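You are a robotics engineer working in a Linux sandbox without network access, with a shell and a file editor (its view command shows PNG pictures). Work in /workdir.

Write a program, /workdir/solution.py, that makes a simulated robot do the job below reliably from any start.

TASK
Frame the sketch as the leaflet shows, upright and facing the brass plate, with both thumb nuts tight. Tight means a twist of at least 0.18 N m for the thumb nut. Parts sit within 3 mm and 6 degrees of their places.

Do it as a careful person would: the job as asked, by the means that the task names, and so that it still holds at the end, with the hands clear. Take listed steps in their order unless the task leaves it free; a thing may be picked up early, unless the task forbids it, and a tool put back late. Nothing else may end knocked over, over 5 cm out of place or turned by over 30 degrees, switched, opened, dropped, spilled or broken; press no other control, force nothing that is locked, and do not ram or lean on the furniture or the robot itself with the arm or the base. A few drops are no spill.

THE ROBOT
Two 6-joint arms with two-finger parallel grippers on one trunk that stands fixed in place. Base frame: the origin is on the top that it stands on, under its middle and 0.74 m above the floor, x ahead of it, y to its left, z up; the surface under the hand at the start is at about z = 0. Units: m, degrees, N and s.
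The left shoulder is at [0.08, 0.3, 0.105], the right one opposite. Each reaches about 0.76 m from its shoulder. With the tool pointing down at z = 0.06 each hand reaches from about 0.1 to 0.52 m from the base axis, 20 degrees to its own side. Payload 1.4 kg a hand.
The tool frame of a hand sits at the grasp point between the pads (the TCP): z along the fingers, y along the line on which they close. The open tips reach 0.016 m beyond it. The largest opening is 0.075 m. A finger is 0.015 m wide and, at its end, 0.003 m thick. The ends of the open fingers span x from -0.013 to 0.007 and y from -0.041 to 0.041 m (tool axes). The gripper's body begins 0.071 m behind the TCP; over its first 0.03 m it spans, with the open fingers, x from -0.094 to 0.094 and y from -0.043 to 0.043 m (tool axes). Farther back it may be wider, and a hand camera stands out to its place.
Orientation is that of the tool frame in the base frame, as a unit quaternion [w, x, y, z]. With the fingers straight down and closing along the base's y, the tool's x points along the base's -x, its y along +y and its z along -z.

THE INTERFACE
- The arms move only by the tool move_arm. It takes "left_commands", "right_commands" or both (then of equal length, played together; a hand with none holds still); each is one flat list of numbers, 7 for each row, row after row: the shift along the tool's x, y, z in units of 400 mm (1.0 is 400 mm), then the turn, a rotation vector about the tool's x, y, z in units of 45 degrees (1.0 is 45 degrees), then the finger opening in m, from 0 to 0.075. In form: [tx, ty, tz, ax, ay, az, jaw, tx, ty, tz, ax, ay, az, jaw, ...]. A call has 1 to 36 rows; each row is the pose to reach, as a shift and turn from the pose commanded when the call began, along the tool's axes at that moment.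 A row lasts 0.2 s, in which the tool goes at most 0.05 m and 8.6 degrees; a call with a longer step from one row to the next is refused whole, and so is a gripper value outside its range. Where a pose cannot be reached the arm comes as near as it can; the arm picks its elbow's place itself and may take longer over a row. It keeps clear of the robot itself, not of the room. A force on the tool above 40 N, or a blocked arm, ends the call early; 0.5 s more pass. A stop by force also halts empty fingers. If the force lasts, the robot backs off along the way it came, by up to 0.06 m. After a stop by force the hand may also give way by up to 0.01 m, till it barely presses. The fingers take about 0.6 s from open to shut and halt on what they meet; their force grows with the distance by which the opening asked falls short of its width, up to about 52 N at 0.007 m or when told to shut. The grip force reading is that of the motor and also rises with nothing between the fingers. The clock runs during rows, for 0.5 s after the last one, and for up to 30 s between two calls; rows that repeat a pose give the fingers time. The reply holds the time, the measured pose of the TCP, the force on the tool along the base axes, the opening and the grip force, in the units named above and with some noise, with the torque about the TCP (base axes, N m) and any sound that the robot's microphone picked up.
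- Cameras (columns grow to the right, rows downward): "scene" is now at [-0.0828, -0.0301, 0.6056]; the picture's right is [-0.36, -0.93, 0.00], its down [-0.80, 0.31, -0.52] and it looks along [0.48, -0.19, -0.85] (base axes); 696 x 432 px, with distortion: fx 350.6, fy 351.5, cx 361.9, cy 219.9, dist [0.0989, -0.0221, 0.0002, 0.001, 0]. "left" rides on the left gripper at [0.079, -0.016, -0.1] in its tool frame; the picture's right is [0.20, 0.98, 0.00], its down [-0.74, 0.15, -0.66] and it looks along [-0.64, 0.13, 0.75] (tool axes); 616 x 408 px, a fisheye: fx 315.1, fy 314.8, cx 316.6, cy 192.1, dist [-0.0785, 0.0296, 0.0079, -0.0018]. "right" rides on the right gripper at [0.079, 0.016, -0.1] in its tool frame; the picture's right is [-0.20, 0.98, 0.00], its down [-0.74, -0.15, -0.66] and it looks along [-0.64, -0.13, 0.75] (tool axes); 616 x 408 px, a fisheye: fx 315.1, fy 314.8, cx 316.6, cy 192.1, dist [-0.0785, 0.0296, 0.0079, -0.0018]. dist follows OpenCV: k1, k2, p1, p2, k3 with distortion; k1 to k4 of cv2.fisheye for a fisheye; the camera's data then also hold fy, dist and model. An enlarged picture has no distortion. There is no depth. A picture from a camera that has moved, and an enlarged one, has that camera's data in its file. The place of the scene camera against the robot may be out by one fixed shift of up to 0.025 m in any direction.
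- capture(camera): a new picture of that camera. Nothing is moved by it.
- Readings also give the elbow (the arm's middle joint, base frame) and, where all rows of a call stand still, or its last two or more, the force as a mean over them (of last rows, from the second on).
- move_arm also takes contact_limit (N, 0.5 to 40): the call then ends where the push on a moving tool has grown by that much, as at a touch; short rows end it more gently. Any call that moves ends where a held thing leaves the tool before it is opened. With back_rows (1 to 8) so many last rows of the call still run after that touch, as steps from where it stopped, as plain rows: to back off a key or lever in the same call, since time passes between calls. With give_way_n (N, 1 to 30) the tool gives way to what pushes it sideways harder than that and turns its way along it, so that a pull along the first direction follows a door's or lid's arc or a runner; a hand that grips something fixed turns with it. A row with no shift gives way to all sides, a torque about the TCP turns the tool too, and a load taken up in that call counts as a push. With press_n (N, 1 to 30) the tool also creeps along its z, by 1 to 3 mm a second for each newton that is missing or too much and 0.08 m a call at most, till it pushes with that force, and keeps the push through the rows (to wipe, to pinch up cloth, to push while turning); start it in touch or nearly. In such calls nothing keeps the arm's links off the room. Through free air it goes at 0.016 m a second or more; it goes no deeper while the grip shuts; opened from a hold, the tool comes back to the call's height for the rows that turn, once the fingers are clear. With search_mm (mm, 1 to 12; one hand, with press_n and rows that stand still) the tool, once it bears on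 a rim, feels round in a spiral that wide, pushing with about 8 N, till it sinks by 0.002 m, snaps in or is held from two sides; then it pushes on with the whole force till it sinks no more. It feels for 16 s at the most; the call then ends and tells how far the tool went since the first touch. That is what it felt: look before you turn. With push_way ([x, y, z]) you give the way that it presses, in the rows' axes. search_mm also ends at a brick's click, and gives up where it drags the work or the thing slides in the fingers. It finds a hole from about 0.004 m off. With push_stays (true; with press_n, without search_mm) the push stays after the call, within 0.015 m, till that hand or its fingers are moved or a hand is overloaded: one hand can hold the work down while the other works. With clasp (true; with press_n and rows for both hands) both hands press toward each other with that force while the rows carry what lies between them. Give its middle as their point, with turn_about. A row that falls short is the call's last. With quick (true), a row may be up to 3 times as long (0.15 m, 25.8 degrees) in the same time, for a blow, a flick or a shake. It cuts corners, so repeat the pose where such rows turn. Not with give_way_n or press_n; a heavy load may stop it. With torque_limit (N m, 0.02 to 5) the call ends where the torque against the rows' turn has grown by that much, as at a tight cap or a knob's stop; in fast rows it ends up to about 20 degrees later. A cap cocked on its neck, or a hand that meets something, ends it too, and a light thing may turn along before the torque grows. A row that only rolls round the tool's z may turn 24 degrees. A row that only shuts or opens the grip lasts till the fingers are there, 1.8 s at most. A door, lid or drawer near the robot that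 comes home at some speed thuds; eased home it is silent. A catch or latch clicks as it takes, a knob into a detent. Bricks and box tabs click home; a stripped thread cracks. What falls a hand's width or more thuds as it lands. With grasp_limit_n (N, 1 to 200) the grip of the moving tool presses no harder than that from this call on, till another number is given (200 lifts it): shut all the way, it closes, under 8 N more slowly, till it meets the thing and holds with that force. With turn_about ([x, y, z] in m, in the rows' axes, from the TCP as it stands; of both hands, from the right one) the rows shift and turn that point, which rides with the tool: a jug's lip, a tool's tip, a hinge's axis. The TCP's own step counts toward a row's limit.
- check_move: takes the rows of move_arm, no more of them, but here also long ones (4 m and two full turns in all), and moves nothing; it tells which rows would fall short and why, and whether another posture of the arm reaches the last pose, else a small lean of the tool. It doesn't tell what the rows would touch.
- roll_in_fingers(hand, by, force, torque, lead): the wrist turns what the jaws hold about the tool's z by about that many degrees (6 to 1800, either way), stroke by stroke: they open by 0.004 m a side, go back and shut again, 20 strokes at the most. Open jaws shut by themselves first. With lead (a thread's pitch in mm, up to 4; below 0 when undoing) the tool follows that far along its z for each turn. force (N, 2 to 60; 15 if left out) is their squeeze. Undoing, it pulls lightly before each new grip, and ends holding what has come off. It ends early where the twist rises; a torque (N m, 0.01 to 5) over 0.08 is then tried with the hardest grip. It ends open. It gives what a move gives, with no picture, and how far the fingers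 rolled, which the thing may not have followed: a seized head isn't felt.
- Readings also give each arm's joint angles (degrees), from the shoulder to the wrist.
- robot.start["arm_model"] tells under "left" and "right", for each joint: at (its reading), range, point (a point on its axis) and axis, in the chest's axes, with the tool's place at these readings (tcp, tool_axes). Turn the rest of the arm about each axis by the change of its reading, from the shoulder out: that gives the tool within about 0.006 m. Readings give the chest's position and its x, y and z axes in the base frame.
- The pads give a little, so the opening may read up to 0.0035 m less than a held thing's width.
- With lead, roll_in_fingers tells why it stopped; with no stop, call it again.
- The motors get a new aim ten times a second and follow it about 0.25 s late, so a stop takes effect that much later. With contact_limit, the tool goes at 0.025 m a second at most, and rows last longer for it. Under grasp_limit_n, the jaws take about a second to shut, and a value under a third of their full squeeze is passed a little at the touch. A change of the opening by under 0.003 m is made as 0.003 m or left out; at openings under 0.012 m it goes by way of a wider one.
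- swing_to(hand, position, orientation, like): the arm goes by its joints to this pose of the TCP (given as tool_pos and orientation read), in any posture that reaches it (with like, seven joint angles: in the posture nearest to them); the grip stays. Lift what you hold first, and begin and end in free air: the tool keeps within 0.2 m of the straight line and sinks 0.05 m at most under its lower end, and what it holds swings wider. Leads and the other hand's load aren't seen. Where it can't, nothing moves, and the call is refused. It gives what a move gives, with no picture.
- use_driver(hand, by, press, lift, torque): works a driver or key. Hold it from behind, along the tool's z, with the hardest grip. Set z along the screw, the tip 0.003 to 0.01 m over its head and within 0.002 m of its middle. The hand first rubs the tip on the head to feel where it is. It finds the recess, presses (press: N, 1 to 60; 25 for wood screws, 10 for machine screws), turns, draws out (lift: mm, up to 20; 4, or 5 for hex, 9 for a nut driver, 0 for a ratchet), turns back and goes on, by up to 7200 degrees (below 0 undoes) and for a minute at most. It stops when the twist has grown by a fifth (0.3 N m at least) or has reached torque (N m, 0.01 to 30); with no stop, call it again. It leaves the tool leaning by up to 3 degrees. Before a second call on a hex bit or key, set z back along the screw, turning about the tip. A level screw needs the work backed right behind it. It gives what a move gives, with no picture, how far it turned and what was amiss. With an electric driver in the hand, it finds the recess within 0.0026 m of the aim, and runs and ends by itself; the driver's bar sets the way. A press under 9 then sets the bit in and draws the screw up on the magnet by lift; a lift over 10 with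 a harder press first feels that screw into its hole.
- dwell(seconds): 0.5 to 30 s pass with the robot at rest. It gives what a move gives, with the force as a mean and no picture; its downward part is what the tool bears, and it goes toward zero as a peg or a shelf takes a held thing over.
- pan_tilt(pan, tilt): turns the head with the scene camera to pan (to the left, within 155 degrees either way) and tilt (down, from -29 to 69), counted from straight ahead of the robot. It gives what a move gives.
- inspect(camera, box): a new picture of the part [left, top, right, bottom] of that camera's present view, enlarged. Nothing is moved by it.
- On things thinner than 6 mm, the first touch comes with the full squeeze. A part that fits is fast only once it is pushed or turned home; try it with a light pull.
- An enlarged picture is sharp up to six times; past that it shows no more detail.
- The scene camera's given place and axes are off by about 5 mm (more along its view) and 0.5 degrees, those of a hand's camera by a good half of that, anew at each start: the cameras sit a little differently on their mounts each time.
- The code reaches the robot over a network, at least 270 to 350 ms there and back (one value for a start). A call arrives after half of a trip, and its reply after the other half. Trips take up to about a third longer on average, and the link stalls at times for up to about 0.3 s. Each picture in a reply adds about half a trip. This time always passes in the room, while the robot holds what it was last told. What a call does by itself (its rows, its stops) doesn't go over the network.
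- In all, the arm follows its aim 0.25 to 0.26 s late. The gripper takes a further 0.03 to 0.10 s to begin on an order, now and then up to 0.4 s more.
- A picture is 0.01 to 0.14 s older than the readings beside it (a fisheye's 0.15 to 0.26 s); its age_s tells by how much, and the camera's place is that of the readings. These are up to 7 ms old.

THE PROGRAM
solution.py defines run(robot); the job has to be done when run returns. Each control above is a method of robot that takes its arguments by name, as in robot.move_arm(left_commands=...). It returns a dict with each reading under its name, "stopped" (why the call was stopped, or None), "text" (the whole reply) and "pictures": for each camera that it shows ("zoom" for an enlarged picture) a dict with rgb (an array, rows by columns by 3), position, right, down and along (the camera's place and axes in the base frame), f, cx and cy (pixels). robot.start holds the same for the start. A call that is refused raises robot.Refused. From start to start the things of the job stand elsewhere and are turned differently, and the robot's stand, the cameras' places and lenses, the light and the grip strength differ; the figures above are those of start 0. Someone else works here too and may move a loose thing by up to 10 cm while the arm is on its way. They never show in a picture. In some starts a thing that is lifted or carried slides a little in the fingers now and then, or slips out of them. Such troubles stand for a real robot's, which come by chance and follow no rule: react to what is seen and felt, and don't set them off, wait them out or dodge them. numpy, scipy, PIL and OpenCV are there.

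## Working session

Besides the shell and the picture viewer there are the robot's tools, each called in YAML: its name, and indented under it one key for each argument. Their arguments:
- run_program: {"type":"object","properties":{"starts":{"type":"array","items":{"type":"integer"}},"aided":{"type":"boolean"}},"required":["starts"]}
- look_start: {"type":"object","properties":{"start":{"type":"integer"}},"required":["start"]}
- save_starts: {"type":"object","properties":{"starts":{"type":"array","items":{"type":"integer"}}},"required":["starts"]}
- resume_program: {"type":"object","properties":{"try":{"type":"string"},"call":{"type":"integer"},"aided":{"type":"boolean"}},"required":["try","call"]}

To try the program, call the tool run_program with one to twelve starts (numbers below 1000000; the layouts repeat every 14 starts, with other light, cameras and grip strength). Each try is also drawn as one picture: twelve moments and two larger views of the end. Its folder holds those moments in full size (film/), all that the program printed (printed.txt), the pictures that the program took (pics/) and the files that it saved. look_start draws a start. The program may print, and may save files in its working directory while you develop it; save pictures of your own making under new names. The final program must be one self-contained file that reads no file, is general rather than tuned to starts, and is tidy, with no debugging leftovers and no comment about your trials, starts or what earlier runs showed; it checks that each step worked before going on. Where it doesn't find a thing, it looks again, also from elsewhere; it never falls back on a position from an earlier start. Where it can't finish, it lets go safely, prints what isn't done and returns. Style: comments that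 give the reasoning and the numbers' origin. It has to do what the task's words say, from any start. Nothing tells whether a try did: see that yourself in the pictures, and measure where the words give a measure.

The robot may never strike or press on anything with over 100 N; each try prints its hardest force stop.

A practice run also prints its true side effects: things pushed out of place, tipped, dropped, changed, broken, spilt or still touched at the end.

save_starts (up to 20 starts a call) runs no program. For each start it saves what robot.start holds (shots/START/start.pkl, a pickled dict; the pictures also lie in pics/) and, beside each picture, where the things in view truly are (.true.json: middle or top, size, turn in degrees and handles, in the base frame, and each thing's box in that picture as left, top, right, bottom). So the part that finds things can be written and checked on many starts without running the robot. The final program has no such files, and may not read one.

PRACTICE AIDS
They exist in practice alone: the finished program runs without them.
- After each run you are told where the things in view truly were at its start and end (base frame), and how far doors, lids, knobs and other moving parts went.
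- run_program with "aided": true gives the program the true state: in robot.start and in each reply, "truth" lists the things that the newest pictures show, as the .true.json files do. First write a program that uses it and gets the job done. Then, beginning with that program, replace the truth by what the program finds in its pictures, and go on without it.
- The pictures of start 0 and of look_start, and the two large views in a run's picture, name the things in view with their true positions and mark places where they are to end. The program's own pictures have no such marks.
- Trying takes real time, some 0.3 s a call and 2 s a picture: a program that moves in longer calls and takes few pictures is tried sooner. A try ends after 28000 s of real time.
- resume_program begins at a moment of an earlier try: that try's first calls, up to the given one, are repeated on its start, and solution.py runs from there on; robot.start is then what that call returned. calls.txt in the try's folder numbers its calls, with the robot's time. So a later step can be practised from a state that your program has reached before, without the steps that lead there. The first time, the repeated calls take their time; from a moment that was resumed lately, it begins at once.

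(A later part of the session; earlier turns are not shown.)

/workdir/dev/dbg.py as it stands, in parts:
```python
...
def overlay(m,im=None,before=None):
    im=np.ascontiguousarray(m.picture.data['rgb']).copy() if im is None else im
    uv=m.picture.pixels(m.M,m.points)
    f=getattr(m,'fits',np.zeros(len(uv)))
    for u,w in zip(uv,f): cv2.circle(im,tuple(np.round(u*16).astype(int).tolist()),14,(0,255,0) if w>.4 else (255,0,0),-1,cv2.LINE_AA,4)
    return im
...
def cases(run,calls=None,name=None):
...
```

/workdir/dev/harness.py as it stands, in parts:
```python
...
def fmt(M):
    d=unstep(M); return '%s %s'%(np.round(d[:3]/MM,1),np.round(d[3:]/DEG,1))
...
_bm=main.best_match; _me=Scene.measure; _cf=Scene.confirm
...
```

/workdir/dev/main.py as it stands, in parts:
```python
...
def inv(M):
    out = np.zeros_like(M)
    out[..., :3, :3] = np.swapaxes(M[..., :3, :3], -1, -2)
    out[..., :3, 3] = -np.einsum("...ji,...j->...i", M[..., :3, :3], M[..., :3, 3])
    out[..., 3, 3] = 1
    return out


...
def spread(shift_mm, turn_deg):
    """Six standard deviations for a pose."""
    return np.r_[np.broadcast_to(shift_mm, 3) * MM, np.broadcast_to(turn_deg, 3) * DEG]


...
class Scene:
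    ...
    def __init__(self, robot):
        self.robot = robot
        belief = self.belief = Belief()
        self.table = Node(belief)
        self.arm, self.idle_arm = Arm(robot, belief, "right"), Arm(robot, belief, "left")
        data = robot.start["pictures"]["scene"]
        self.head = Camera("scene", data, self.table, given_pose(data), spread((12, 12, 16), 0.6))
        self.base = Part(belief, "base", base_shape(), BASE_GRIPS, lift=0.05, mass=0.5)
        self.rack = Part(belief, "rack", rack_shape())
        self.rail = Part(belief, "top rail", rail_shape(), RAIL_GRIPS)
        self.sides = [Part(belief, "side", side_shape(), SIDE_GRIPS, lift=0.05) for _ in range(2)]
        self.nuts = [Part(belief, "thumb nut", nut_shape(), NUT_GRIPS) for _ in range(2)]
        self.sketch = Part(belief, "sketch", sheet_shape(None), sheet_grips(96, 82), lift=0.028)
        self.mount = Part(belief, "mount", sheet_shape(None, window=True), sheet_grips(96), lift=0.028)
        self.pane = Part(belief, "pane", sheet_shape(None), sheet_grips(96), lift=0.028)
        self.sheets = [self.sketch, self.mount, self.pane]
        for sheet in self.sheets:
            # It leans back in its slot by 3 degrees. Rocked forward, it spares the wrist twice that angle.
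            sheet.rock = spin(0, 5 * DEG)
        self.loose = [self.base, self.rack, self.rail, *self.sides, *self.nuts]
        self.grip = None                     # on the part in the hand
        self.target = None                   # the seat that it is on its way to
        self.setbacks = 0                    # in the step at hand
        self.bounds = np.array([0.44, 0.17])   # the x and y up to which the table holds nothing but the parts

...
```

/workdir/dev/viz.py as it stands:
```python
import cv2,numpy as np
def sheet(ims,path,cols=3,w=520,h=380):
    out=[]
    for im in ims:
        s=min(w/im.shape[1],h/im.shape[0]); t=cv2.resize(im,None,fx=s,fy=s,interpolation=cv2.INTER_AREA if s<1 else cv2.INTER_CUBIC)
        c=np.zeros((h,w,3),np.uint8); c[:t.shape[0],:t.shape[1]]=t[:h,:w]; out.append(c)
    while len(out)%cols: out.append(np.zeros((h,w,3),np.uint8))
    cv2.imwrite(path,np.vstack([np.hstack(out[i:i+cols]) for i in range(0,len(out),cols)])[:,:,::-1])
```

View /tmp/a.png

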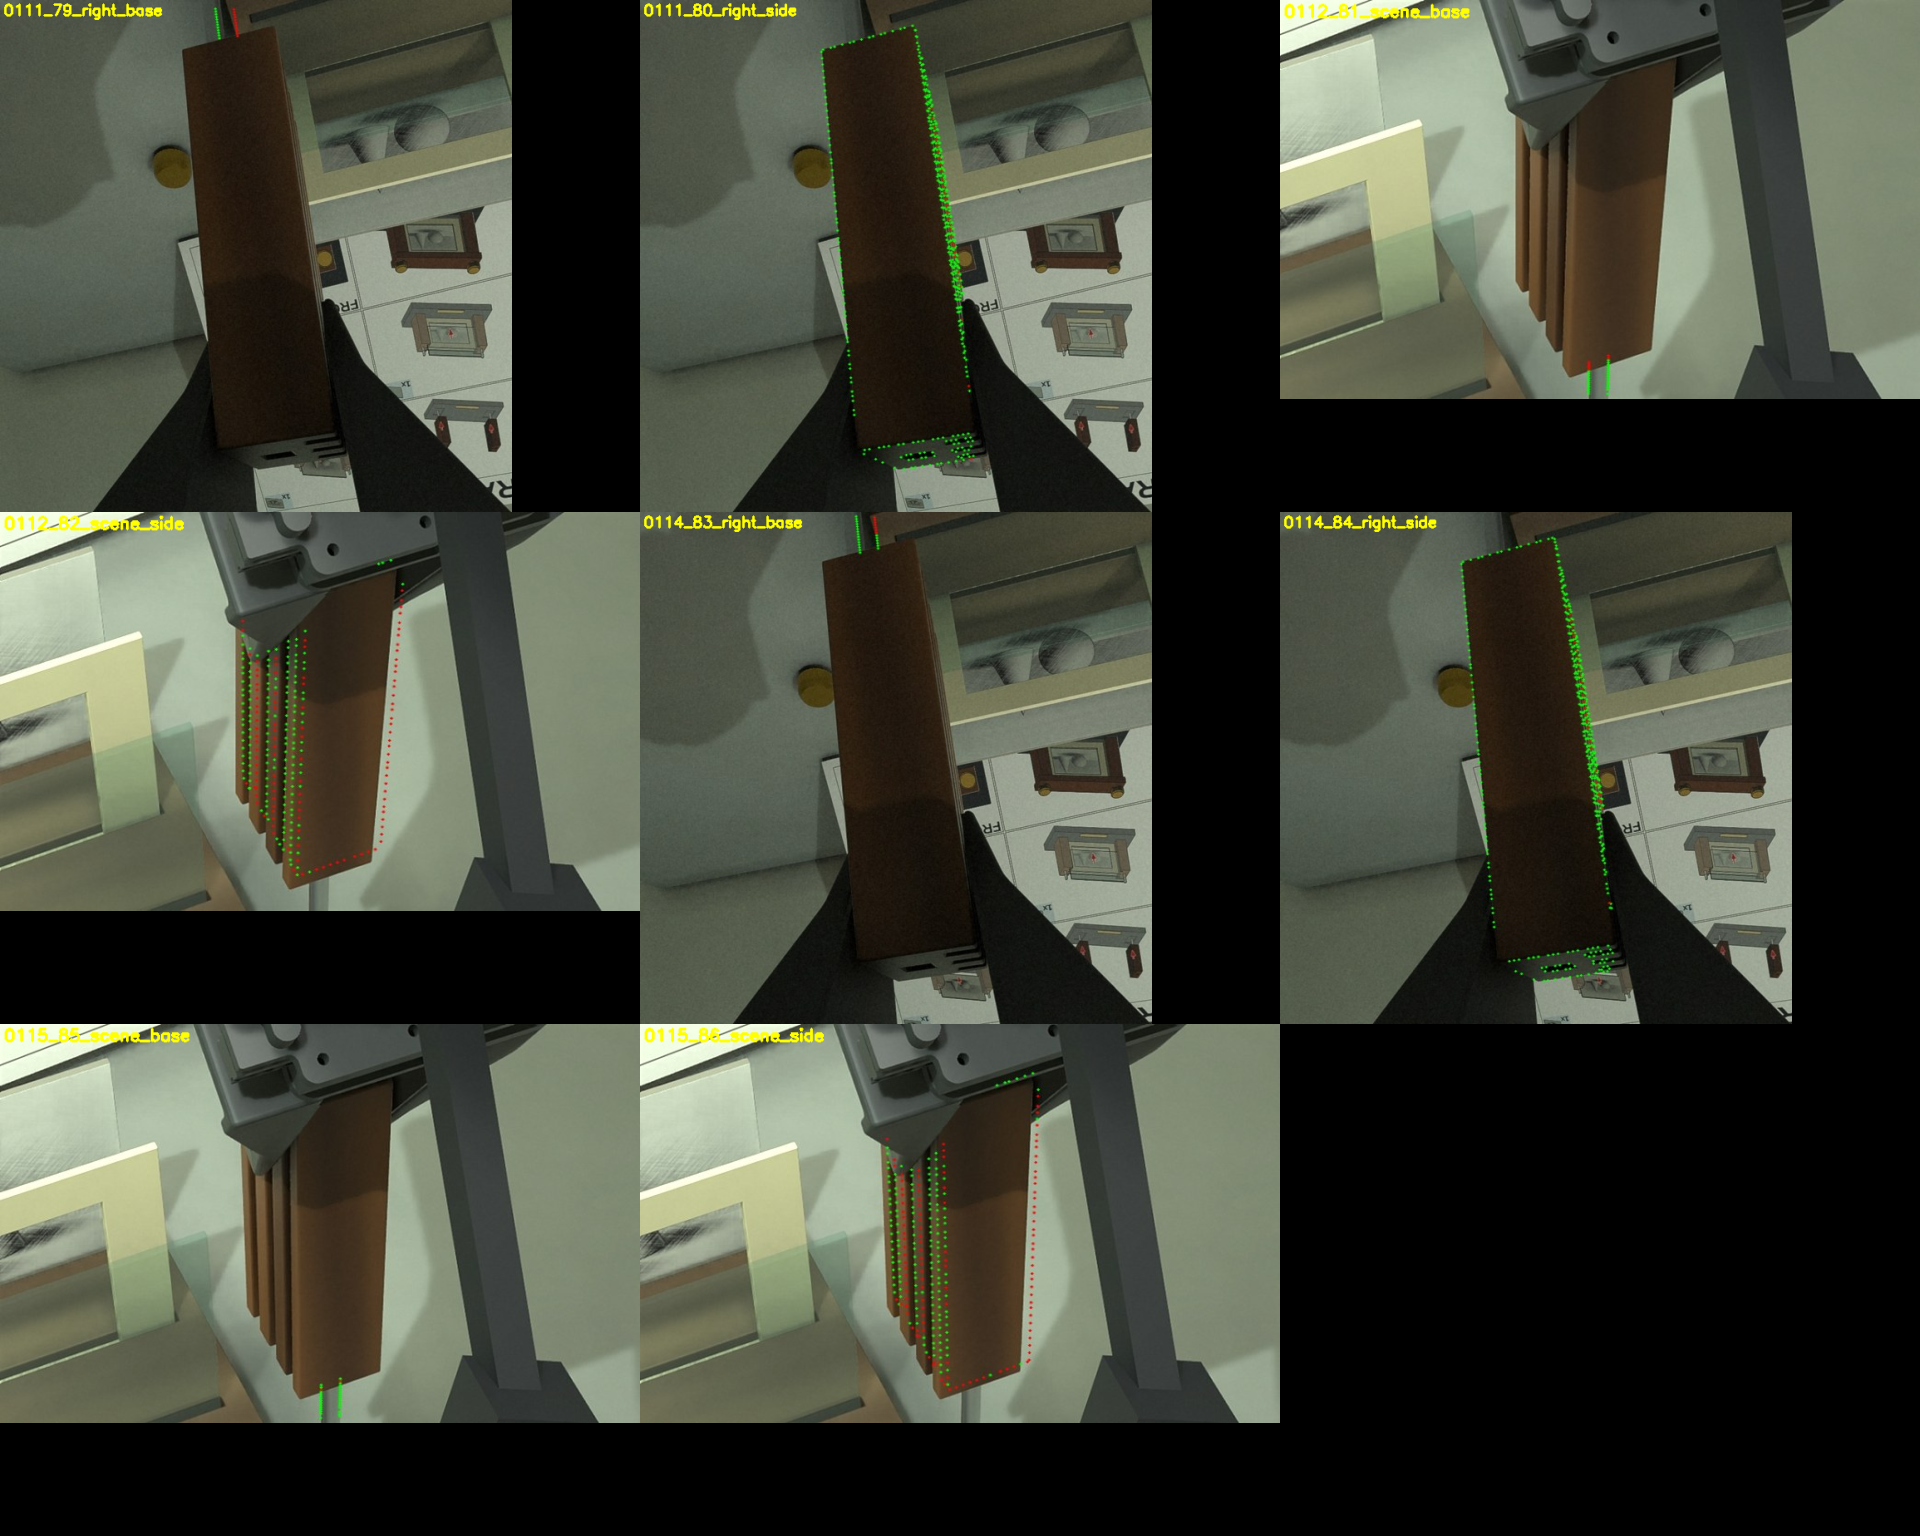

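```bash
cd /workdir; grep -E "see scene side|STEP|before" runs/030_start1/log.txt | head -70 | cut -c1-120; for k in 8 2; do grep -E "see scene side" runs/030_start$k/log.txt | head -22| cut -c1-120; done
```

```text
[27 51s] STEP base
[31 54s]    see scene side True n297 q0.77 s12 c1.00 [-0.2  0.1 -0.1] [0. 0. 0.]
[32 55s]    see scene side True n170 q0.71 s0 c0.71 [ 0.  -0.6 -0. ] [-0.   0.  -0.1]
[34 70s] STEP first side
[38 75s]    see scene side True n296 q0.85 s2 c1.00 [-0.  -0.1 -0.1] [-0.  0. -0.]
[39 75s]    see scene side True n165 q0.73 s1 c0.67 [-0.1  0.  -0. ] [-0.   0.  -0.1]
[53 94s]    see scene side True n128 q0.96 s1 c1.00 [ 2.3 -0.4  0.1] [0.  0.1 0. ]
[57 101s]    see scene side True n138 q0.98 s1 c1.00 [ 0.9 -0.2  0.3] [-0.  -0.   0.1]
[57 101s] before [-0.22  0.92  3.52]
[60 105s]    see scene side True n164 q0.96 s2 c1.00 [ 0.1 -0.1  0.4] [ 0.1  0.  -0.1]
[67 116s]    see scene side True n59 q0.96 s0 c1.00 [-0.2  0.   0.1] [-0. -0.  0.]
[71 120s]    see scene side True n85 q0.93 s1 c1.00 [-0.   0.   0.2] [-0.  -0.2  0. ]
[71 120s] STEP second side
[75 123s]    see scene side True n296 q0.81 s3 c0.99 [-0.  -0.1 -0.1] [-0.  0.  0.]
[103 164s]    see scene side True n251 q0.51 s2 c0.98 [0.4 1.  1.6] [ 0.3  0.2 -0.2]
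[109 181s]    see scene side True n256 q0.53 s18 c1.00 [-0.   2.2  0.3] [ 0.2 -0.1  0.2]
[112 188s]    see scene side True n268 q0.55 s3 c1.00 [-0.1  0.4  0. ] [-0.1  0.   0.1]
[112 188s] before [ 0.14 -0.69  3.82]
[115 192s]    see scene side True n275 q0.51 s9 c1.00 [-0.2  0.5 -1. ] [-0.2 -0.1  0.2]
[120 201s]    see scene side True n259 q0.55 s4 c1.00 [0.1 0.8 1. ] [ 0.4  0.1 -0. ]
[120 201s] before [-0.07  0.23  5.86]
[123 205s]    see scene side True n269 q0.45 s4 c1.00 [-0.1  0.2 -0.8] [-0.1 -0.2  0. ]
[128 214s]    see scene side False n277 q0.42 s6 c1.00 [-0.1 -1.5 -0.4] [-0.3  0.   0.1]
[128 214s] before [ 1.57 -1.69  3.18]
[131 218s]    see scene side True n265 q0.49 s3 c1.00 [-0.2  0.2 -0.6] [-0.1 -0.1  0.2]
[139 240s]    see scene side True n270 q0.56 s2 c1.00 [-0.1 -0.1 -0.2] [0.2 0.  0. ]
[139 240s] before [ 0.14 -0.72  4.19]
[142 244s]    see scene side False n264 q0.45 s4 c1.00 [-0.1  0.3 -0.2] [-0.3 -0.   0.1]
[148 257s]    see scene side True n257 q0.54 s5 c1.00 [0.1 1.2 1. ] [ 0.3  0.  -0. ]
[148 257s] before [1.31 0.35 4.92]
[151 261s]    see scene side True n273 q0.47 s3 c1.00 [-0.2  0.3 -0.5] [-0.1 -0.1  0.1]
[168 279s]    see scene side True n375 q0.90 s8 c1.00 [-2.6 -0.7 -0.1] [ 0.  -0.   0.3]
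[181 292s]    see scene side True n247 q0.57 s2 c1.00 [-0.   1.2 -0.4] [ 0.  -0.2  0. ]
[185 298s]    see scene side True n276 q0.56 s1 c1.00 [-0.2 -0.3 -0.6] [-0.1 -0.1  0.2]
[185 298s] before [ 0.44 -0.46  4.18]
[188 302s]    see scene side True n264 q0.55 s4 c1.00 [-0.1  0.6 -0.4] [-0.  -0.1  0.1]
[193 311s]    see scene side True n268 q0.55 s1 c0.99 [-0.1  0.2 -0.1] [-0.   0.   0.1]
[193 311s] before [ 1.06 -1.14  4.07]
[196 314s]    see scene side True n261 q0.54 s2 c1.00 [0.  0.2 0.3] [ 0.   0.1 -0. ]
[201 322s]    see scene side True n272 q0.53 s1 c1.00 [-0.1  0.  -0.3] [-0.  -0.   0.1]
[201 322s] before [ 0.3  -0.83  3.67]
[204 326s]    see scene side True n257 q0.55 s0 c1.00 [-0.1  0.1 -0.1] [ 0.  -0.   0.1]
[209 334s]    see scene side True n265 q0.56 s1 c1.00 [0.  0.4 0.1] [ 0.1  0.  -0.1]
[209 334s] before [ 1.05 -1.02  3.5 ]
[212 338s]    see scene side True n260 q0.54 s1 c1.00 [-0.   0.2 -0.2] [ 0.  -0.   0.1]
[217 346s]    see scene side True n265 q0.57 s1 c1.00 [-0.1  0.1  0.1] [0.2 0.1 0. ]
[217 346s] before [ 0.31 -0.46  4.4 ]
[220 350s]    see scene side True n261 q0.53 s1 c1.00 [-0.1  0.3 -0.5] [-0.  -0.1  0.1]
[237 367s]    see scene side True n385 q0.91 s2 c1.00 [-1.2 -0.  -0.1] [ 0.  -0.   0.2]
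[250 382s]    see scene side True n276 q0.96 s2 c1.00 [-0.3 -0.3 -1.3] [-0.4 -0.1 -0.1]
[254 388s]    see scene side True n272 q0.96 s3 c1.00 [-0.7 -0.2 -0.9] [-0.3 -0.   0.1]
[254 388s] before [-0.23 -0.8   2.88]
[257 392s]    see scene side True n263 q0.96 s2 c1.00 [-0.2  0.2  0.5] [ 0.3  0.2 -0.1]
[262 399s]    see scene side True n257 q0.95 s3 c1.00 [ 0.1 -0.5 -1.5] [-0.4 -0.2  0. ]
[262 399s] before [ 0.69 -0.09  3.47]
[265 403s]    see scene side True n252 q0.96 s6 c1.00 [0.4 0.7 0.7] [ 0.1  0.  -0.1]
[271 414s]    see scene side True n267 q0.96 s1 c1.00 [-0.2 -0.  -0.6] [-0.3 -0.1  0.1]
[271 414s] before [ 0.74 -0.81  2.48]
[274 417s]    see scene side True n268 q0.96 s6 c1.00 [-0.3 -0.5 -1.1] [-0.3 -0.1  0.1]
[280 428s]    see scene side True n273 q0.95 s3 c1.00 [0.8 0.3 0.2] [-0.1 -0.1 -0.1]
[280 428s] before [ 0.92 -0.7   3.98]
[283 432s]    see scene side True n272 q0.96 s9 c1.00 [-0.8 -0.3 -0.9] [-0.2  0.   0.1]
[288 439s]    see scene side True n269 q0.95 s2 c1.00 [-0.1 -0.2 -0.1] [ 0.3  0.1 -0.1]
[291 445s]    see scene side True n263 q0.95 s8 c1.00 [0.1 0.6 1.2] [ 0.6  0.2 -0.2]
[291 445s] before [ 0.5  -0.51  3.46]
[294 448s]    see scene side True n263 q0.96 s4 c1.00 [-0.8  0.1 -0.1] [-0.   0.1  0.1]
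[301 458s]    see scene side True n111 q0.87 s7 c1.00 [-0.1 -2.3 -0.2] [-1.2  0.  -0.1]
[305 461s]    see scene side True n261 q0.90 s2 c1.00 [ 0.1 -0.3  0. ] [-0.1 -0.1 -0.1]
[305 461s] STEP sketch
[320 474s]    see scene side True n387 q0.94 s1 c1.00 [ 0. -0. -0.] [-0.1  0.  -0. ]
[25 41s]    see scene side True n389 q0.93 s1 c1.00 [ 0.1 -0.2 -0.2] [-0.  -0.  -0.1]
[26 41s]    see scene side True n393 q0.88 s4 c1.00 [ 0.2 -0.2 -0.2] [ 0.  -0.  -0.1]
[59 102s]    see scene side True n232 q0.84 s2 c1.00 [-0.1 -0.2  1.3] [ 0.2 -0.3  0.1]
[63 108s]    see scene side True n220 q0.85 s2 c1.00 [-0.7  0.  -0.4] [0.  0.2 0.1]
[66 112s]    see scene side True n227 q0.85 s0 c1.00 [ 0.  -0.1 -0.1] [ 0.1  0.1 -0.1]
[73 124s]    see scene side True n147 q0.89 s1 c1.00 [-0.5  0.1  0. ] [0.1 0.2 0.1]
[77 129s]    see scene side True n136 q0.86 s3 c1.00 [-0.8  0.2 -0. ] [0.1 0.4 0. ]
[81 134s]    see scene side True n106 q0.93 s1 c1.00 [-0.5  0.   0.1] [-0.   0.1  0.1]
[85 139s]    see scene side True n99 q0.92 s1 c1.00 [-0.4  0.   0.1] [-0.   0.1  0.1]
[89 142s]    see scene side True n250 q0.87 s1 c1.00 [ 0.1 -0.  -0.1] [-0.  -0.1 -0. ]
[118 182s]    see scene side True n71 q0.83 s8 c0.74 [0.1 0.5 0.5] [-0.   0.2 -0.2]
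[122 188s]    see scene side True n74 q0.90 s1 c0.83 [-0.   0.2  0.1] [ 0.   0.1 -0. ]
[125 191s]    see scene side True n55 q0.77 s1 c1.00 [0.  0.2 0.1] [ 0.  -0.  -0.2]
[132 200s]    see scene side -
[136 202s]    see scene side True n18 q0.73 s1 c1.00 [0.3 0.  0.1] [ 0.  -0.  -0.1]
[151 217s]    see scene side True n65 q0.94 s5 c1.00 [ 0.1 -0.1  0.1] [ 0.   0.3 -0.1]
[151 217s]    see scene side True n338 q0.86 s7 c1.00 [-0.  0.  0.] [-0.  -0.1 -0. ]
[155 223s]    see scene side True n78 q0.92 s0 c1.00 [ 0. -0. -0.] [-0. -0.  0.]
[155 223s]    see scene side True n328 q0.87 s1 c1.00 [ 0. -0. -0.] [ 0. -0. -0.]
[158 226s]    see scene side True n178 q0.87 s1 c0.92 [-0. -0. -0.] [-0.   0.1  0.1]
[158 226s]    see scene side True n306 q0.85 s0 c0.99 [-0. -0. -0.] [0. 0. 0.]
[181 249s]    see scene side True n100 q0.89 s0 c1.00 [ 0. -0. -0.] [-0.  0. -0.]
[27 50s]    see scene side True n388 q0.94 s1 c1.00 [ 0.1  0.1 -0.1] [ 0. -0. -0.]
[28 51s]    see scene side True n210 q0.91 s2 c1.00 [-1.7  0.3 -0.1] [-0.1 -0.  -0.1]
[47 90s]    see scene side True n277 q0.94 s1 c0.98 [ 0.  -0.1 -0.1] [-0.  -0.   0.1]
[61 109s]    see scene side True n281 q0.83 s5 c1.00 [-0.3 -0.3  1. ] [ 0.3  0.1 -0.2]
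[68 126s]    see scene side True n266 q0.87 s3 c1.00 [-0.7  0.1  0.6] [ 0.  -0.1  0.1]
[74 142s]    see scene side True n279 q0.85 s4 c1.00 [-0.  -0.1  0.3] [ 0.1  0.2 -0. ]
[80 159s]    see scene side True n292 q0.85 s1 c1.00 [-0.   0.  -0.1] [0.  0.1 0.1]
[83 163s]    see scene side True n305 q0.83 s2 c0.96 [-0.3  0.   0.2] [ 0.1  0.  -0. ]
[90 172s]    see scene side True n179 q0.86 s1 c1.00 [-0.1 -0.   0.1] [-0.  -0.1  0.1]
[94 177s]    see scene side True n176 q0.88 s1 c1.00 [-0.2  0.   0.1] [-0.  -0.   0.1]
[98 181s]    see scene side True n312 q0.82 s8 c1.00 [-0. -0.  0.] [-0.1 -0.3  0. ]
[101 182s]    see scene side True n386 q0.93 s0 c0.99 [ 0.  -0.  -0.1] [-0.  0.  0.]
[128 221s]    see scene side True n107 q0.50 s22 c0.91 [0.9 0.8 1.4] [-0.2  0.2  0.2]
[132 226s]    see scene side True n101 q0.83 s6 c0.82 [-0.1  0.2 -0.1] [0.  0.9 0.1]
[144 240s]    see scene side True n37 q0.79 s0 c0.85 [0.2 0.  0.1] [ 0.  0. -0.]
[161 256s]    see scene side True n327 q0.87 s3 c1.00 [ 0.1 -0.   0. ] [-0.  -0.1 -0. ]
[161 256s]    see scene side True n40 q0.96 s2 c1.00 [ 0. -0.  0.] [ 0.   0.2 -0.2]
[165 261s]    see scene side True n328 q0.89 s1 c1.00 [ 0. -0. -0.] [-0. -0. -0.]
[165 261s]    see scene side True n67 q0.94 s0 c1.00 [-0. -0.  0.] [-0.  0.  0.]
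[168 266s]    see scene side True n332 q0.89 s1 c1.00 [ 0. -0. -0.] [-0. -0. -0.]
[168 266s]    see scene side True n58 q0.97 s0 c1.00 [ 0. -0. -0.] [ 0.  0. -0.]
[171 269s]    see scene side True n307 q0.87 s1 c1.00 [-0. -0. -0.] [0. 0. 0.]
```

```bash
cd /workdir; cat runs/030_start*/log.txt | grep " see " | grep -v " -$" | sed -E 's/^\[[0-9]+ [0-9]+s\] +see //; s/ n[0-9]+ q/ /; s/top rail/rail/; s/thumb nut/nut/' | python -c "
import sys,collections,numpy as np
d=collections.defaultdict(list)
for l in sys.stdin:
    p=l.split(); d[p[0],p[1]].append((float(p[3]),float(p[4][1:]),p[2]=='True'))
for k,v in sorted(d.items()):
    v=np.array(v); print(k,len(v),np.percentile(v[:,0],[0,5,25,50,75]).round(2),'s',np.percentile(v[:,1],[50,90,100]),'false',int((v[:,2]==0).sum()))
"; ls -la runs/030_start1/cases.pkl; sed -n 1,40p dev/t12.py
```

```text
('right', 'base') 143 [0.43 0.61 0.78 0.87 0.92] s [ 1.  5. 13.] false 2
('right', 'mount') 25 [0.8  0.81 0.84 0.86 0.88] s [0. 2. 4.] false 0
('right', 'nut') 94 [0.42 0.63 0.79 0.84 0.86] s [ 1.  5. 13.] false 1
('right', 'pane') 31 [0.38 0.56 0.9  0.92 0.93] s [ 0.  2. 17.] false 2
('right', 'rack') 5 [0.83 0.83 0.84 0.85 0.85] s [1. 1. 1.] false 0
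('right', 'rail') 93 [0.22 0.62 0.84 0.88 0.93] s [ 0.   3.8 12. ] false 1
('right', 'side') 166 [0.55 0.63 0.76 0.84 0.88] s [1. 3. 6.] false 0
('right', 'sketch') 25 [0.81 0.85 0.92 0.94 0.95] s [0. 1. 3.] false 0
('scene', 'base') 194 [0.6  0.75 0.84 0.89 0.93] s [ 0.  1. 31.] false 0
('scene', 'mount') 13 [0.75 0.76 0.85 0.9  0.92] s [3. 4. 5.] false 0
('scene', 'nut') 64 [0.68 0.74 0.78 0.8  0.85] s [0. 2. 4.] false 0
('scene', 'pane') 16 [0.65 0.69 0.76 0.82 0.86] s [1.  4.5 5. ] false 0
('scene', 'rack') 21 [0.83 0.83 0.88 0.91 0.91] s [0. 1. 3.] false 0
('scene', 'rail') 53 [0.71 0.78 0.85 0.9  0.93] s [0. 1. 6.] false 0
('scene', 'side') 157 [0.19 0.45 0.62 0.85 0.9 ] s [ 1.  5. 22.] false 8
('scene', 'sketch') 13 [0.86 0.87 0.89 0.92 0.93] s [1. 2. 2.] false 0
-rw-r--r-- 1 agent agent 7256297 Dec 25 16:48 runs/030_start1/cases.pkl
import sys; sys.path.insert(0,'/workdir/dev')
from harness import *; from dbg import *
ims=[]
import itertools
for call,name,p,sh,M,S,h in itertools.chain(cases('028_start5',None,'base'),cases('028_start8',range(0,70),'base')):
    if abs(p.data['position'][2]-.6)<.08: continue
    m=best_match(p,sh,M,S+np.diag(spread(1,1)**2),h)
    if m is None or len(m.points)<200 or m.quality<.7: continue
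    for e in(1,-1):
        tip=np.array([[e*.079,0,.145]])
        if p.shows(m.M,tip,25)[0] and not h(apply(m.M,tip+[0,0,.002]))[0]:
            u=p.pixels(m.M,tip)[0]; k=8; r=int(np.clip(.012*p.data['f']/norm(apply(m.M,tip))[0],12,45))
            if r<14: continue
            o=np.round(u).astype(int)-r
            if (o<0).any(): continue
            c=cv2.resize(p.data['rgb'][o[1]:o[1]+2*r,o[0]:o[0]+2*r],None,fx=k,fy=k,interpolation=cv2.INTER_CUBIC); c=np.clip(c*1.5,0,255).astype(np.uint8)
            a=np.linspace(0,6.28,16)
            for z,rad,col in((.1473,.0019,(255,0,0)),(.145,.0019,(0,255,0)),(.131,.003,(0,0,255))):
                for v in p.pixels(m.M,np.c_[e*.079+rad*np.cos(a),rad*np.sin(a),a*0+z]): cv2.circle(c,tuple(np.round((v-o+.5)*k).astype(int).tolist()),2,col,-1)
            cv2.putText(c,str(call),(4,22),0,.8,(255,255,0),2); ims.append(c)
print(len(ims)); sheet(ims[:12],'/tmp/a.png',6,260,260)
```

```bash
cd /workdir; cat dev/dbg.py; cat > dev/m1.py <<'E'
import sys; sys.path.insert(0,'/workdir/dev')
from harness import *; from dbg import *
ims=[]
for call,name,p,sh,M,S,h in cases('030_start1',[103,109,181,250],'side'):
    print(call,np.sqrt(np.diag(S))/spread(1,1))
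    for f in (0,1,2,4):
        S2=S+np.diag(spread(f,f*.4)**2)
        m=_bm(p,sh,M,S2,h) if 0 else main_bm(p,sh,M,S2,h)
        print('  ',f,'q%.2f s%.0f'%(m.quality,m.surprise),fmt(inv(M)@m.M))
        if f in(0,4): ims.append(overlay(m))
sheet(ims[:8],'/tmp/a.png',4,480,420)
E
sed -i 's/_bm(p,sh,M,S2,h) if 0 else main_bm/harness._bm/; s/^from harness/import harness\nfrom harness/' dev/m1.py; python dev/m1.py
```

```text
import numpy as np, cv2
from viz import sheet
def overlay(m,im=None,before=None):
    im=np.ascontiguousarray(m.picture.data['rgb']).copy() if im is None else im
    uv=m.picture.pixels(m.M,m.points)
    f=getattr(m,'fits',np.zeros(len(uv)))
    for u,w in zip(uv,f): cv2.circle(im,tuple(np.round(u*16).astype(int).tolist()),14,(0,255,0) if w>.4 else (255,0,0),-1,cv2.LINE_AA,4)
    return im
import json,glob
def loadpic(run,call):
    f=sorted(glob.glob('/workdir/runs/%s*/pics/%03d_*.png'%(run,call)))[-1]
    d=json.load(open(f[:-4]+'.json')); d['rgb']=cv2.imread(f)[:,:,::-1].copy(); return d
import pickle,main,types
SH={'base':main.base_shape,'rack':main.rack_shape,'top rail':main.rail_shape,'side':main.side_shape,'thumb nut':main.nut_shape,'sketch':lambda:main.sheet_shape(None),'pane':lambda:main.sheet_shape(None),'mount':lambda:main.sheet_shape(None,True)}
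def cases(run,calls=None,name=None):
    r=sorted(glob.glob('/workdir/runs/%s*'%run))[-1]; idx={}; P={}
    for f in glob.glob(r+'/pics/*.json'):
        if 'true' in f: continue
        d=json.load(open(f)); idx[(d['f'],d['cx'],d['cy'],d.get('age_s'),tuple(d['position']))]=f[:-5]+'.png'
    f=open(r+'/cases.pkl','rb')
    while True:
        try: c=pickle.load(f)
        except EOFError: return
        if calls is not None and c['call'] not in calls or name and c['name']!=name: continue
        d=c['lens']; k=(d['f'],d['cx'],d['cy'],d.get('age_s'),tuple(d['position']))
        if k not in P: P={k:main.Picture(dict(d,rgb=cv2.imread(idx[k])[:,:,::-1].copy()),types.SimpleNamespace(table_colour=c['colour']))}
        def hidden(points,balls=c['cells'][0],others=c['cells'][1]):
            cov=main.behind_balls(points,np.zeros(3),balls)
            for M,b in others: cov|=main.behind_boxes(main.apply(M,points),M[:3,3],b)
            return cov
        yield c['call'],c['name'],P[k],SH[c['name']](),c['M'],c['S'],hidden
103 [0.29 1.41 1.28 0.37 0.24 0.38]
   0 q0.51 s2 [0.4 1.  1.6] [ 0.3  0.2 -0.2]
   1 q0.95 s20 [-3.7  2.7 -0.7] [0.  0.5 0.2]
   2 q0.95 s6 [-3.6  3.  -1.1] [-0.   0.6  0.3]
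   4 q0.96 s2 [-3.3  3.7 -1.9] [-0.1  0.6  0.3]
109 [0.2  0.75 0.88 0.28 0.16 0.28]
   0 q0.53 s18 [-0.   2.2  0.3] [ 0.2 -0.1  0.2]
   1 q0.93 s14 [-3.2 -0.1 -2.1] [-0.6  0.3  0.2]
   2 q0.95 s5 [-3.   0.5 -3. ] [-0.7  0.3  0.3]
   4 q0.95 s2 [-2.7  1.2 -4. ] [-0.8  0.4  0.3]
181 [0.3  1.27 1.19 0.35 0.19 0.35]
   0 q0.57 s2 [-0.   1.2 -0.4] [ 0.  -0.2  0. ]
   1 q0.94 s8 [-2.4  1.4 -0.8] [-0.1  0.4 -0.1]
   2 q0.94 s3 [-2.3  1.8 -1.4] [-0.1  0.4 -0.1]
   4 q0.97 s1 [-1.8  2.9 -2.8] [-0.3  0.5 -0.1]
250 [1.45 1.24 1.44 0.42 0.33 0.36]
   0 q0.96 s2 [-0.3 -0.3 -1.3] [-0.4 -0.1 -0.1]
   1 q0.96 s1 [-0.2 -0.2 -1.4] [-0.4 -0.1 -0.2]
   2 q0.97 s1 [-0.1  0.  -1.8] [-0.5 -0.  -0.2]
   4 q0.97 s0 [ 0.1  0.6 -2.4] [-0.6  0.  -0.2]
```

```bash
cd /workdir; cat runs/030_start*/log.txt | grep -E "see .* (False|True n[0-9]+ q0\.[0-5])" | grep -v "scene side" | cut -c1-110; sed -n '/STEP pane/,$p' runs/030_start2/log.txt | head -14 | cut -c1-150; dev/v 030_start2 2 640 0222 0223 0128
```

```text
[102 163s]    see right base True n22 q0.55 s8 c1.00 [-6.2  1.5  2.4] [0.3 0.7 0.3]
[111 187s]    see right base True n23 q0.55 s0 c1.00 [ 0.3 -0.1 -0.1] [-0. -0. -0.]
[119 199s]    see right base True n23 q0.59 s1 c1.00 [ 0.7 -0.5 -0.5] [-0.1 -0.1 -0. ]
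[127 212s]    see right base True n22 q0.54 s3 c1.00 [-1.7  1.1  1.1] [0.2 0.2 0.1]
[147 255s]    see right base True n25 q0.57 s0 c1.00 [-0.6  0.5  0.4] [0.1 0.1 0. ]
[585 807s]    see right top rail False n141 q0.22 s5 c0.82 [ 0.3 -0.2 -0.6] [ 0.1 -0.1  0. ]
[222 331s]    see right pane False n273 q0.38 s17 c1.00 [-0.4  3.6  1.5] [ 0.4  0.1 -0.2]
[223 332s]    see right pane False n279 q0.44 s15 c1.00 [-1.5  3.6  2.6] [0.6 0.3 0. ]
[210 280s]    see right side True n257 q0.59 s4 c0.70 [-0.8  0.1 -0.3] [-0.3  0.1  0.6]
[210 280s]    see right base False n179 q0.43 s4 c1.00 [-0.8 -0.  -0.5] [ 0.   0.1 -0.1]
[214 284s]    see right side True n240 q0.59 s1 c0.57 [-0.1 -1.   0.5] [-0. -0. -0.]
[214 285s]    see right base False n172 q0.45 s3 c1.00 [-0.7 -0.1 -0.4] [-0.  0. -0.]
[227 302s]    see right side True n259 q0.55 s3 c0.66 [0.7 0.5 0.9] [ 0.1 -0.1  0. ]
[248 321s]    see right side True n110 q0.58 s5 c0.67 [-0.2 -0.3  0. ] [ 0.2 -0.  -0.2]
[255 329s]    see right side True n52 q0.55 s0 c1.00 [-0.  -0.1  0. ] [ 0.   0.  -0.1]
[500 634s]    see right top rail True n42 q0.53 s2 c0.80 [ 1.   1.7 -1.2] [ 0.3 -0.3 -0.2]
[500 634s]    see right thumb nut True n162 q0.59 s3 c1.00 [-0.  -0.3  0.1] [ 0.  -0.1  0. ]
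[507 645s]    see right thumb nut True n162 q0.48 s6 c1.00 [-0.1 -0.2  0.5] [ 0.1 -0.2 -0.1]
[514 656s]    see right top rail True n44 q0.55 s2 c0.54 [ 1.2  1.5 -1. ] [ 0.2 -0.3 -0. ]
[514 657s]    see right thumb nut True n162 q0.58 s2 c1.00 [ 0.  -0.3 -0.3] [ 0.  -0.2 -0. ]
[521 667s]    see right top rail True n48 q0.55 s8 c0.77 [ 1.7  2.8 -2.1] [ 0.5 -0.4  0.1]
[521 667s]    see right thumb nut False n162 q0.42 s13 c1.00 [-0.2  0.4  1.5] [ 0.1  0.1 -0.1]
[215 325s] STEP pane
[216 326s]    see scene base True n256 q0.93 s0 c0.88 [-0. -0.  0.] [-0. -0. -0.]
[217 326s]    see scene top rail True n400 q0.93 s0 c1.00 [-0. -0. -0.] [ 0.  0. -0.]
[218 327s]    see scene thumb nut True n132 q0.79 s0 c1.00 [-0.  0.  0.] [-0. -0.  0.]
[218 327s] plan 0.14832550358572577 [ 0.  0. 96.] [-174.7    0.    43.5] None
[220 329s]    see right pane True n278 q0.95 s0 c1.00 [0.8 0.7 0.2] [ 0.1  0.  -0.2]
[221 330s] down [ -3.3   2.5 -12.6] [ 0.1 -0.1  0.2]
[222 331s]    see right pane False n273 q0.38 s17 c1.00 [-0.4  3.6  1.5] [ 0.4  0.1 -0.2]
[223 332s]    see right pane False n279 q0.44 s15 c1.00 [-1.5  3.6  2.6] [0.6 0.3 0. ]
[223 332s] TROUBLE the pane isn't where it was
[226 334s]    see scene base True n262 q0.94 s0 c0.88 [ 0. -0.  0.] [ 0. -0. -0.]
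[227 334s]    see scene top rail True n399 q0.93 s0 c1.00 [-0. -0. -0.] [ 0.  0. -0.]
[228 335s]    see scene thumb nut True n132 q0.79 s0 c1.00 [-0.  0.  0.] [-0.  -0.   0.1]
[229 335s]    see scene thumb nut True n147 q0.85 s0 c1.00 [ 0. -0.  0.] [-0.  -0.  -0.3]
4
```

View /tmp/a.png

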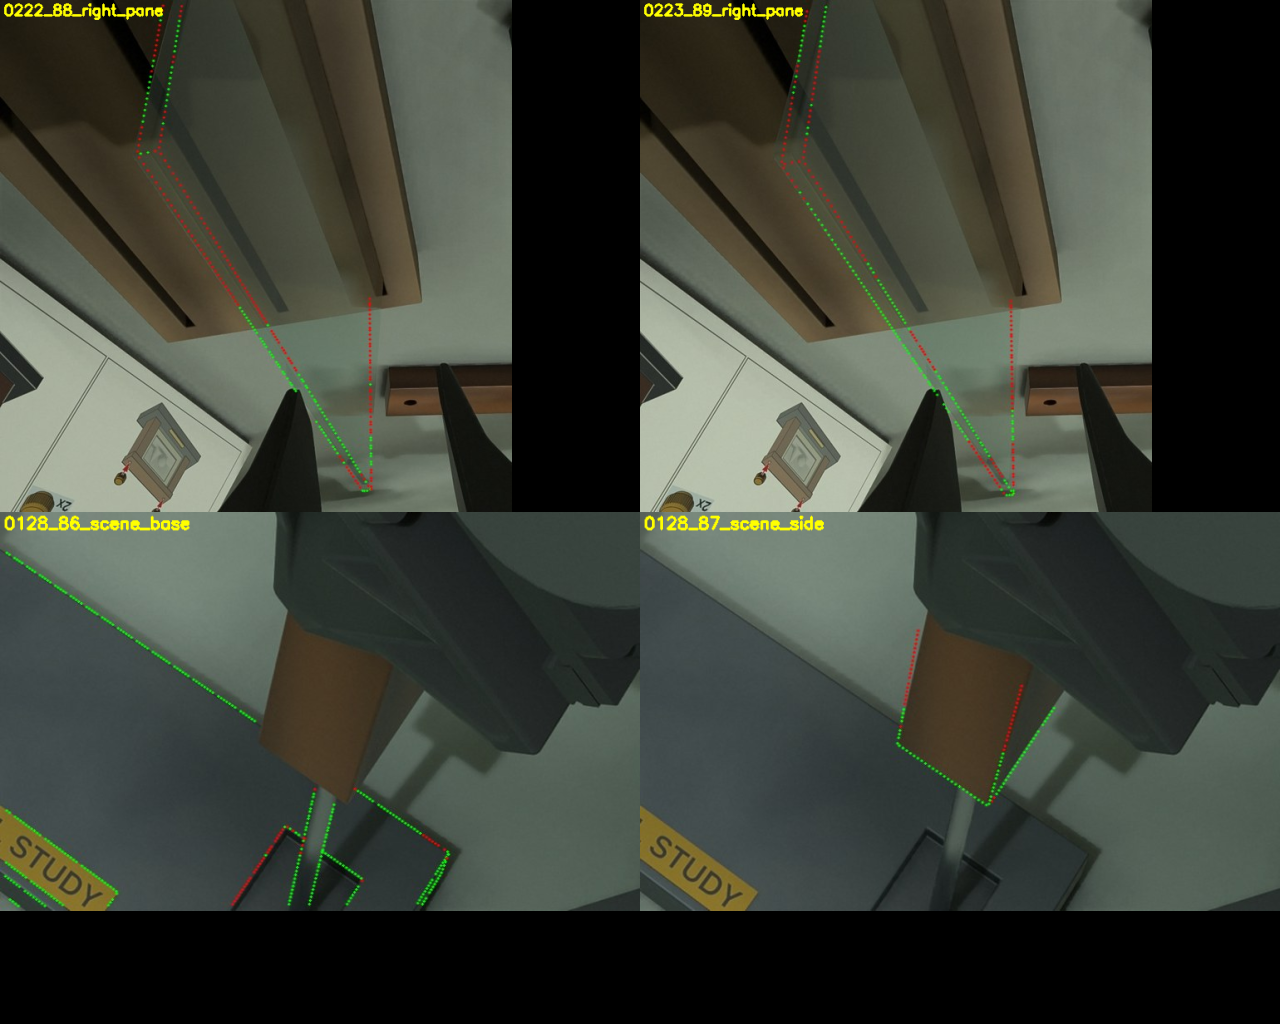

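```bash
cd /workdir; cat > solution.py <<'E'
import sys; sys.path.insert(0,'/workdir/dev')
from harness import *
def run(robot):
    print(robot.start['text'][:1500])
    robot.capture(camera='scene'); robot.capture(camera='right')
E
```

```text
(no output)
```

resume_program:
  try: "030_start2"
  call: 221
  aided: true

```text
start 2: the program ran to its end; ended at 604 s after 2 calls; force stops 0; side effects: fr pane is still touched; picture: runs/033_start2/film.png
truly, at the start (base frame, m): frame base middle [0.167, -0.143, 0.073], turned 97.0 degrees; frame side middle [0.201, -0.331, 0.051], turned 18.0 degrees; frame side middle [0.37, -0.305, 0.051], turned -101.0 degrees; ball and cone sketch middle [0.412, -0.08, 0.053], turned -99.0 degrees; window mount middle [0.372, -0.074, 0.053], turned -99.0 degrees; acrylic pane middle [0.333, -0.068, 0.053], turned -99.0 degrees; top rail middle [0.291, 0.148, 0.007], turned -23.0 degrees; thumb nut middle [0.332, -0.226, 0.009], turned 137.0 degrees; thumb nut middle [0.19, 0.019, 0.009], turned 31.0 degrees; manikin chest middle [0.351, 0.41, 0.05], turned -90.0 degrees; manikin forearm middle [0.281, 0.377, 0.052], turned -90.0 degrees; manikin forearm middle [0.281, 0.447, 0.052], turned -90.0 degrees; peg board middle [0.283, 0.45, 0.021], turned -90.0 degrees; manikin upper arm middle [0.213, 0.413, 0.033], turned -90.0 degrees; manikin thigh middle [0.351, 0.525, 0.05], turned -90.0 degrees; sheet rack middle [0.37, -0.074, 0.012], turned -99.0 degrees
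truly, at the end (base frame, m): frame base middle [0.173, -0.098, 0.073], turned -142.0 degrees; frame side middle [0.113, -0.144, 0.067], turned -143.0 degrees; frame side middle [0.234, -0.051, 0.067], turned 38.0 degrees; ball and cone sketch middle [0.18, -0.106, 0.068], turned -142.0 degrees; window mount middle [0.174, -0.097, 0.068], turned -142.0 degrees; acrylic pane middle [0.335, -0.067, 0.053], turned -99.0 degrees; top rail middle [0.291, 0.148, 0.007], turned -23.0 degrees; thumb nut middle [0.332, -0.226, 0.009], turned 137.0 degrees; thumb nut middle [0.19, 0.019, 0.009], turned 31.0 degrees; sheet rack middle [0.37, -0.074, 0.012], turned -99.0 degrees; manikin chest middle [0.351, 0.41, 0.05], turned -90.0 degrees; manikin forearm middle [0.281, 0.377, 0.052], turned -90.0 degrees; manikin forearm middle [0.281, 0.447, 0.052], turned -90.0 degrees; peg board middle [0.283, 0.45, 0.021], turned -90.0 degrees; manikin upper arm middle [0.213, 0.413, 0.033], turned -90.0 degrees; framing leaflet middle [0.572, -0.062, 0.133], turned -94.0 degrees
time_s: 602.8
left_tool_pos: [0.3972, 0.2951, 0.1142]
left_orientation: [-0.007, -0.003, 1.0, -0.005]
left_contact_force: [-1.1, 0.9, 0.3]
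left_torque: [-0.02, -0.04, -0.04]
left_width: 0.0751
left_grasp_force: 0.1
left_joint angles: [0.5, 25.2, 0.0, 76.3, 79.3, 89.3, 0.8]
left_elbow: [0.1918, 0.299, 0.344]
right_tool_pos: [0.326, -0.0708, 0.1153]
right_orientation: [0.194, -0.635, 0.735, 0.139]
right_contact_force: [-2.9, -1.3, 8.9]
right_torque: [-0.07, -0.14, -0.05]
right_width: 0.0313
right_grasp_force: 0.1
right_joint angles: [37.3, 4.1, 0.0, 103.5, 50.3, 73.0, -40.9]
right_elbow: [0.0911, -0.276, 0.3679]
right joints allow a turn about the tool's z of: [170.0, -70.0]
chest position: [-0.0, 0.0001, 0.1049]
chest axes: [[1.0, 0.0, 0.0001], [0.0, 1.0, 0.0], [-0.0001, 0.0, 1.0]]
head pan, tilt: [-16.7, 51.4]
```

```bash
cd /workdir; ls runs/033_start2/pics runs/033_start2/film | tail -30; python - <<'E'
import cv2,glob,numpy as np
fs=sorted(glob.glob('/workdir/runs/033_start2/pics/*.png'))[-2:]
ims=[cv2.imread(f) for f in fs]
a=cv2.resize(ims[0][20:300,180:620],None,fx=2.2,fy=2.2); b=cv2.resize(ims[1],(int(616*a.shape[0]/408),a.shape[0]))
cv2.imwrite('/tmp/a.png',np.hstack([a,b]))
E
sed -n '/^\[229 /,$p' runs/030_start2/log.txt | grep -v "see " | head -12 | cut -c1-150
```

```text
runs/033_start2/film:
00_0s.png
01_28s.png
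02_53s.png
03_96s.png
04_127s.png
05_164s.png
06_223s.png
07_273s.png
08_348s.png
09_436s.png
10_520s.png
11_604s.png

runs/033_start2/pics:
261_scene.json
261_scene.png
262_right.json
262_right.png
[231 337s]   confirm scene rack True [356. -64.   0.] [ 0.  0. 84.] rests 1 e1764/q0.95/s0/c0.32
[231 337s] plan 1.1293035060073322 [ 0.  0. 96.] [-174.7    0.    43.5] None
[234 339s] down [1.2 1.  2.6] [-0.6  0.2 -0. ]
[236 341s] width 0.0017 57.7
[245 353s]   settled [ 2.22  1.51 -1.71] [ 2.2  1.1 -2.4] [ 0.4 -0.5  0.3] [ 0.07  0.08 -0.4   0.02  0.05  0.19]
[246 355s]   settled [0.48 0.51 0.29] [0.5 0.3 0. ] [ 0.1 -0.2  0.1] [ 0.07  0.01 -0.33 -0.07  0.06  0.24]
[247 358s]   settled [ 0.06  0.42 -0.01] [ 0.1  0.3 -0.4] [ 0.3 -0.3  0.1] [ 0.1   0.03 -0.34 -0.07  0.06  0.24]
[248 360s]   settled [-0.09  0.09  0.1 ] [-0.1 -0.1 -0.4] [ 0.2 -0.4  0.2] [ 0.13  0.03 -0.33 -0.07  0.06  0.24]
[250 363s]   watched [ 0.4  -0.16  0.65] [ 0.4 -0.4 -0.3] [ 0.3 -0.7  0.2] [0.21 0.16 0.4  0.09 0.17 0.12]
[250 363s] before [ 0.18  0.07  4.65  0.53 -0.28 14.43]
[251 364s] dipped [-0.52 -0.61 -8.4  -0.52 -1.19 -8.53] [-0.5 -0.9 -8.5] [ 2.1 -0.   0.2]
[253 366s]   seen [-0.74 -0.08 -8.99 -0.74 -0.38 -9.05] [-0.7 -0.2 -9. ] [ 2.1 -0.   0.1]
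```

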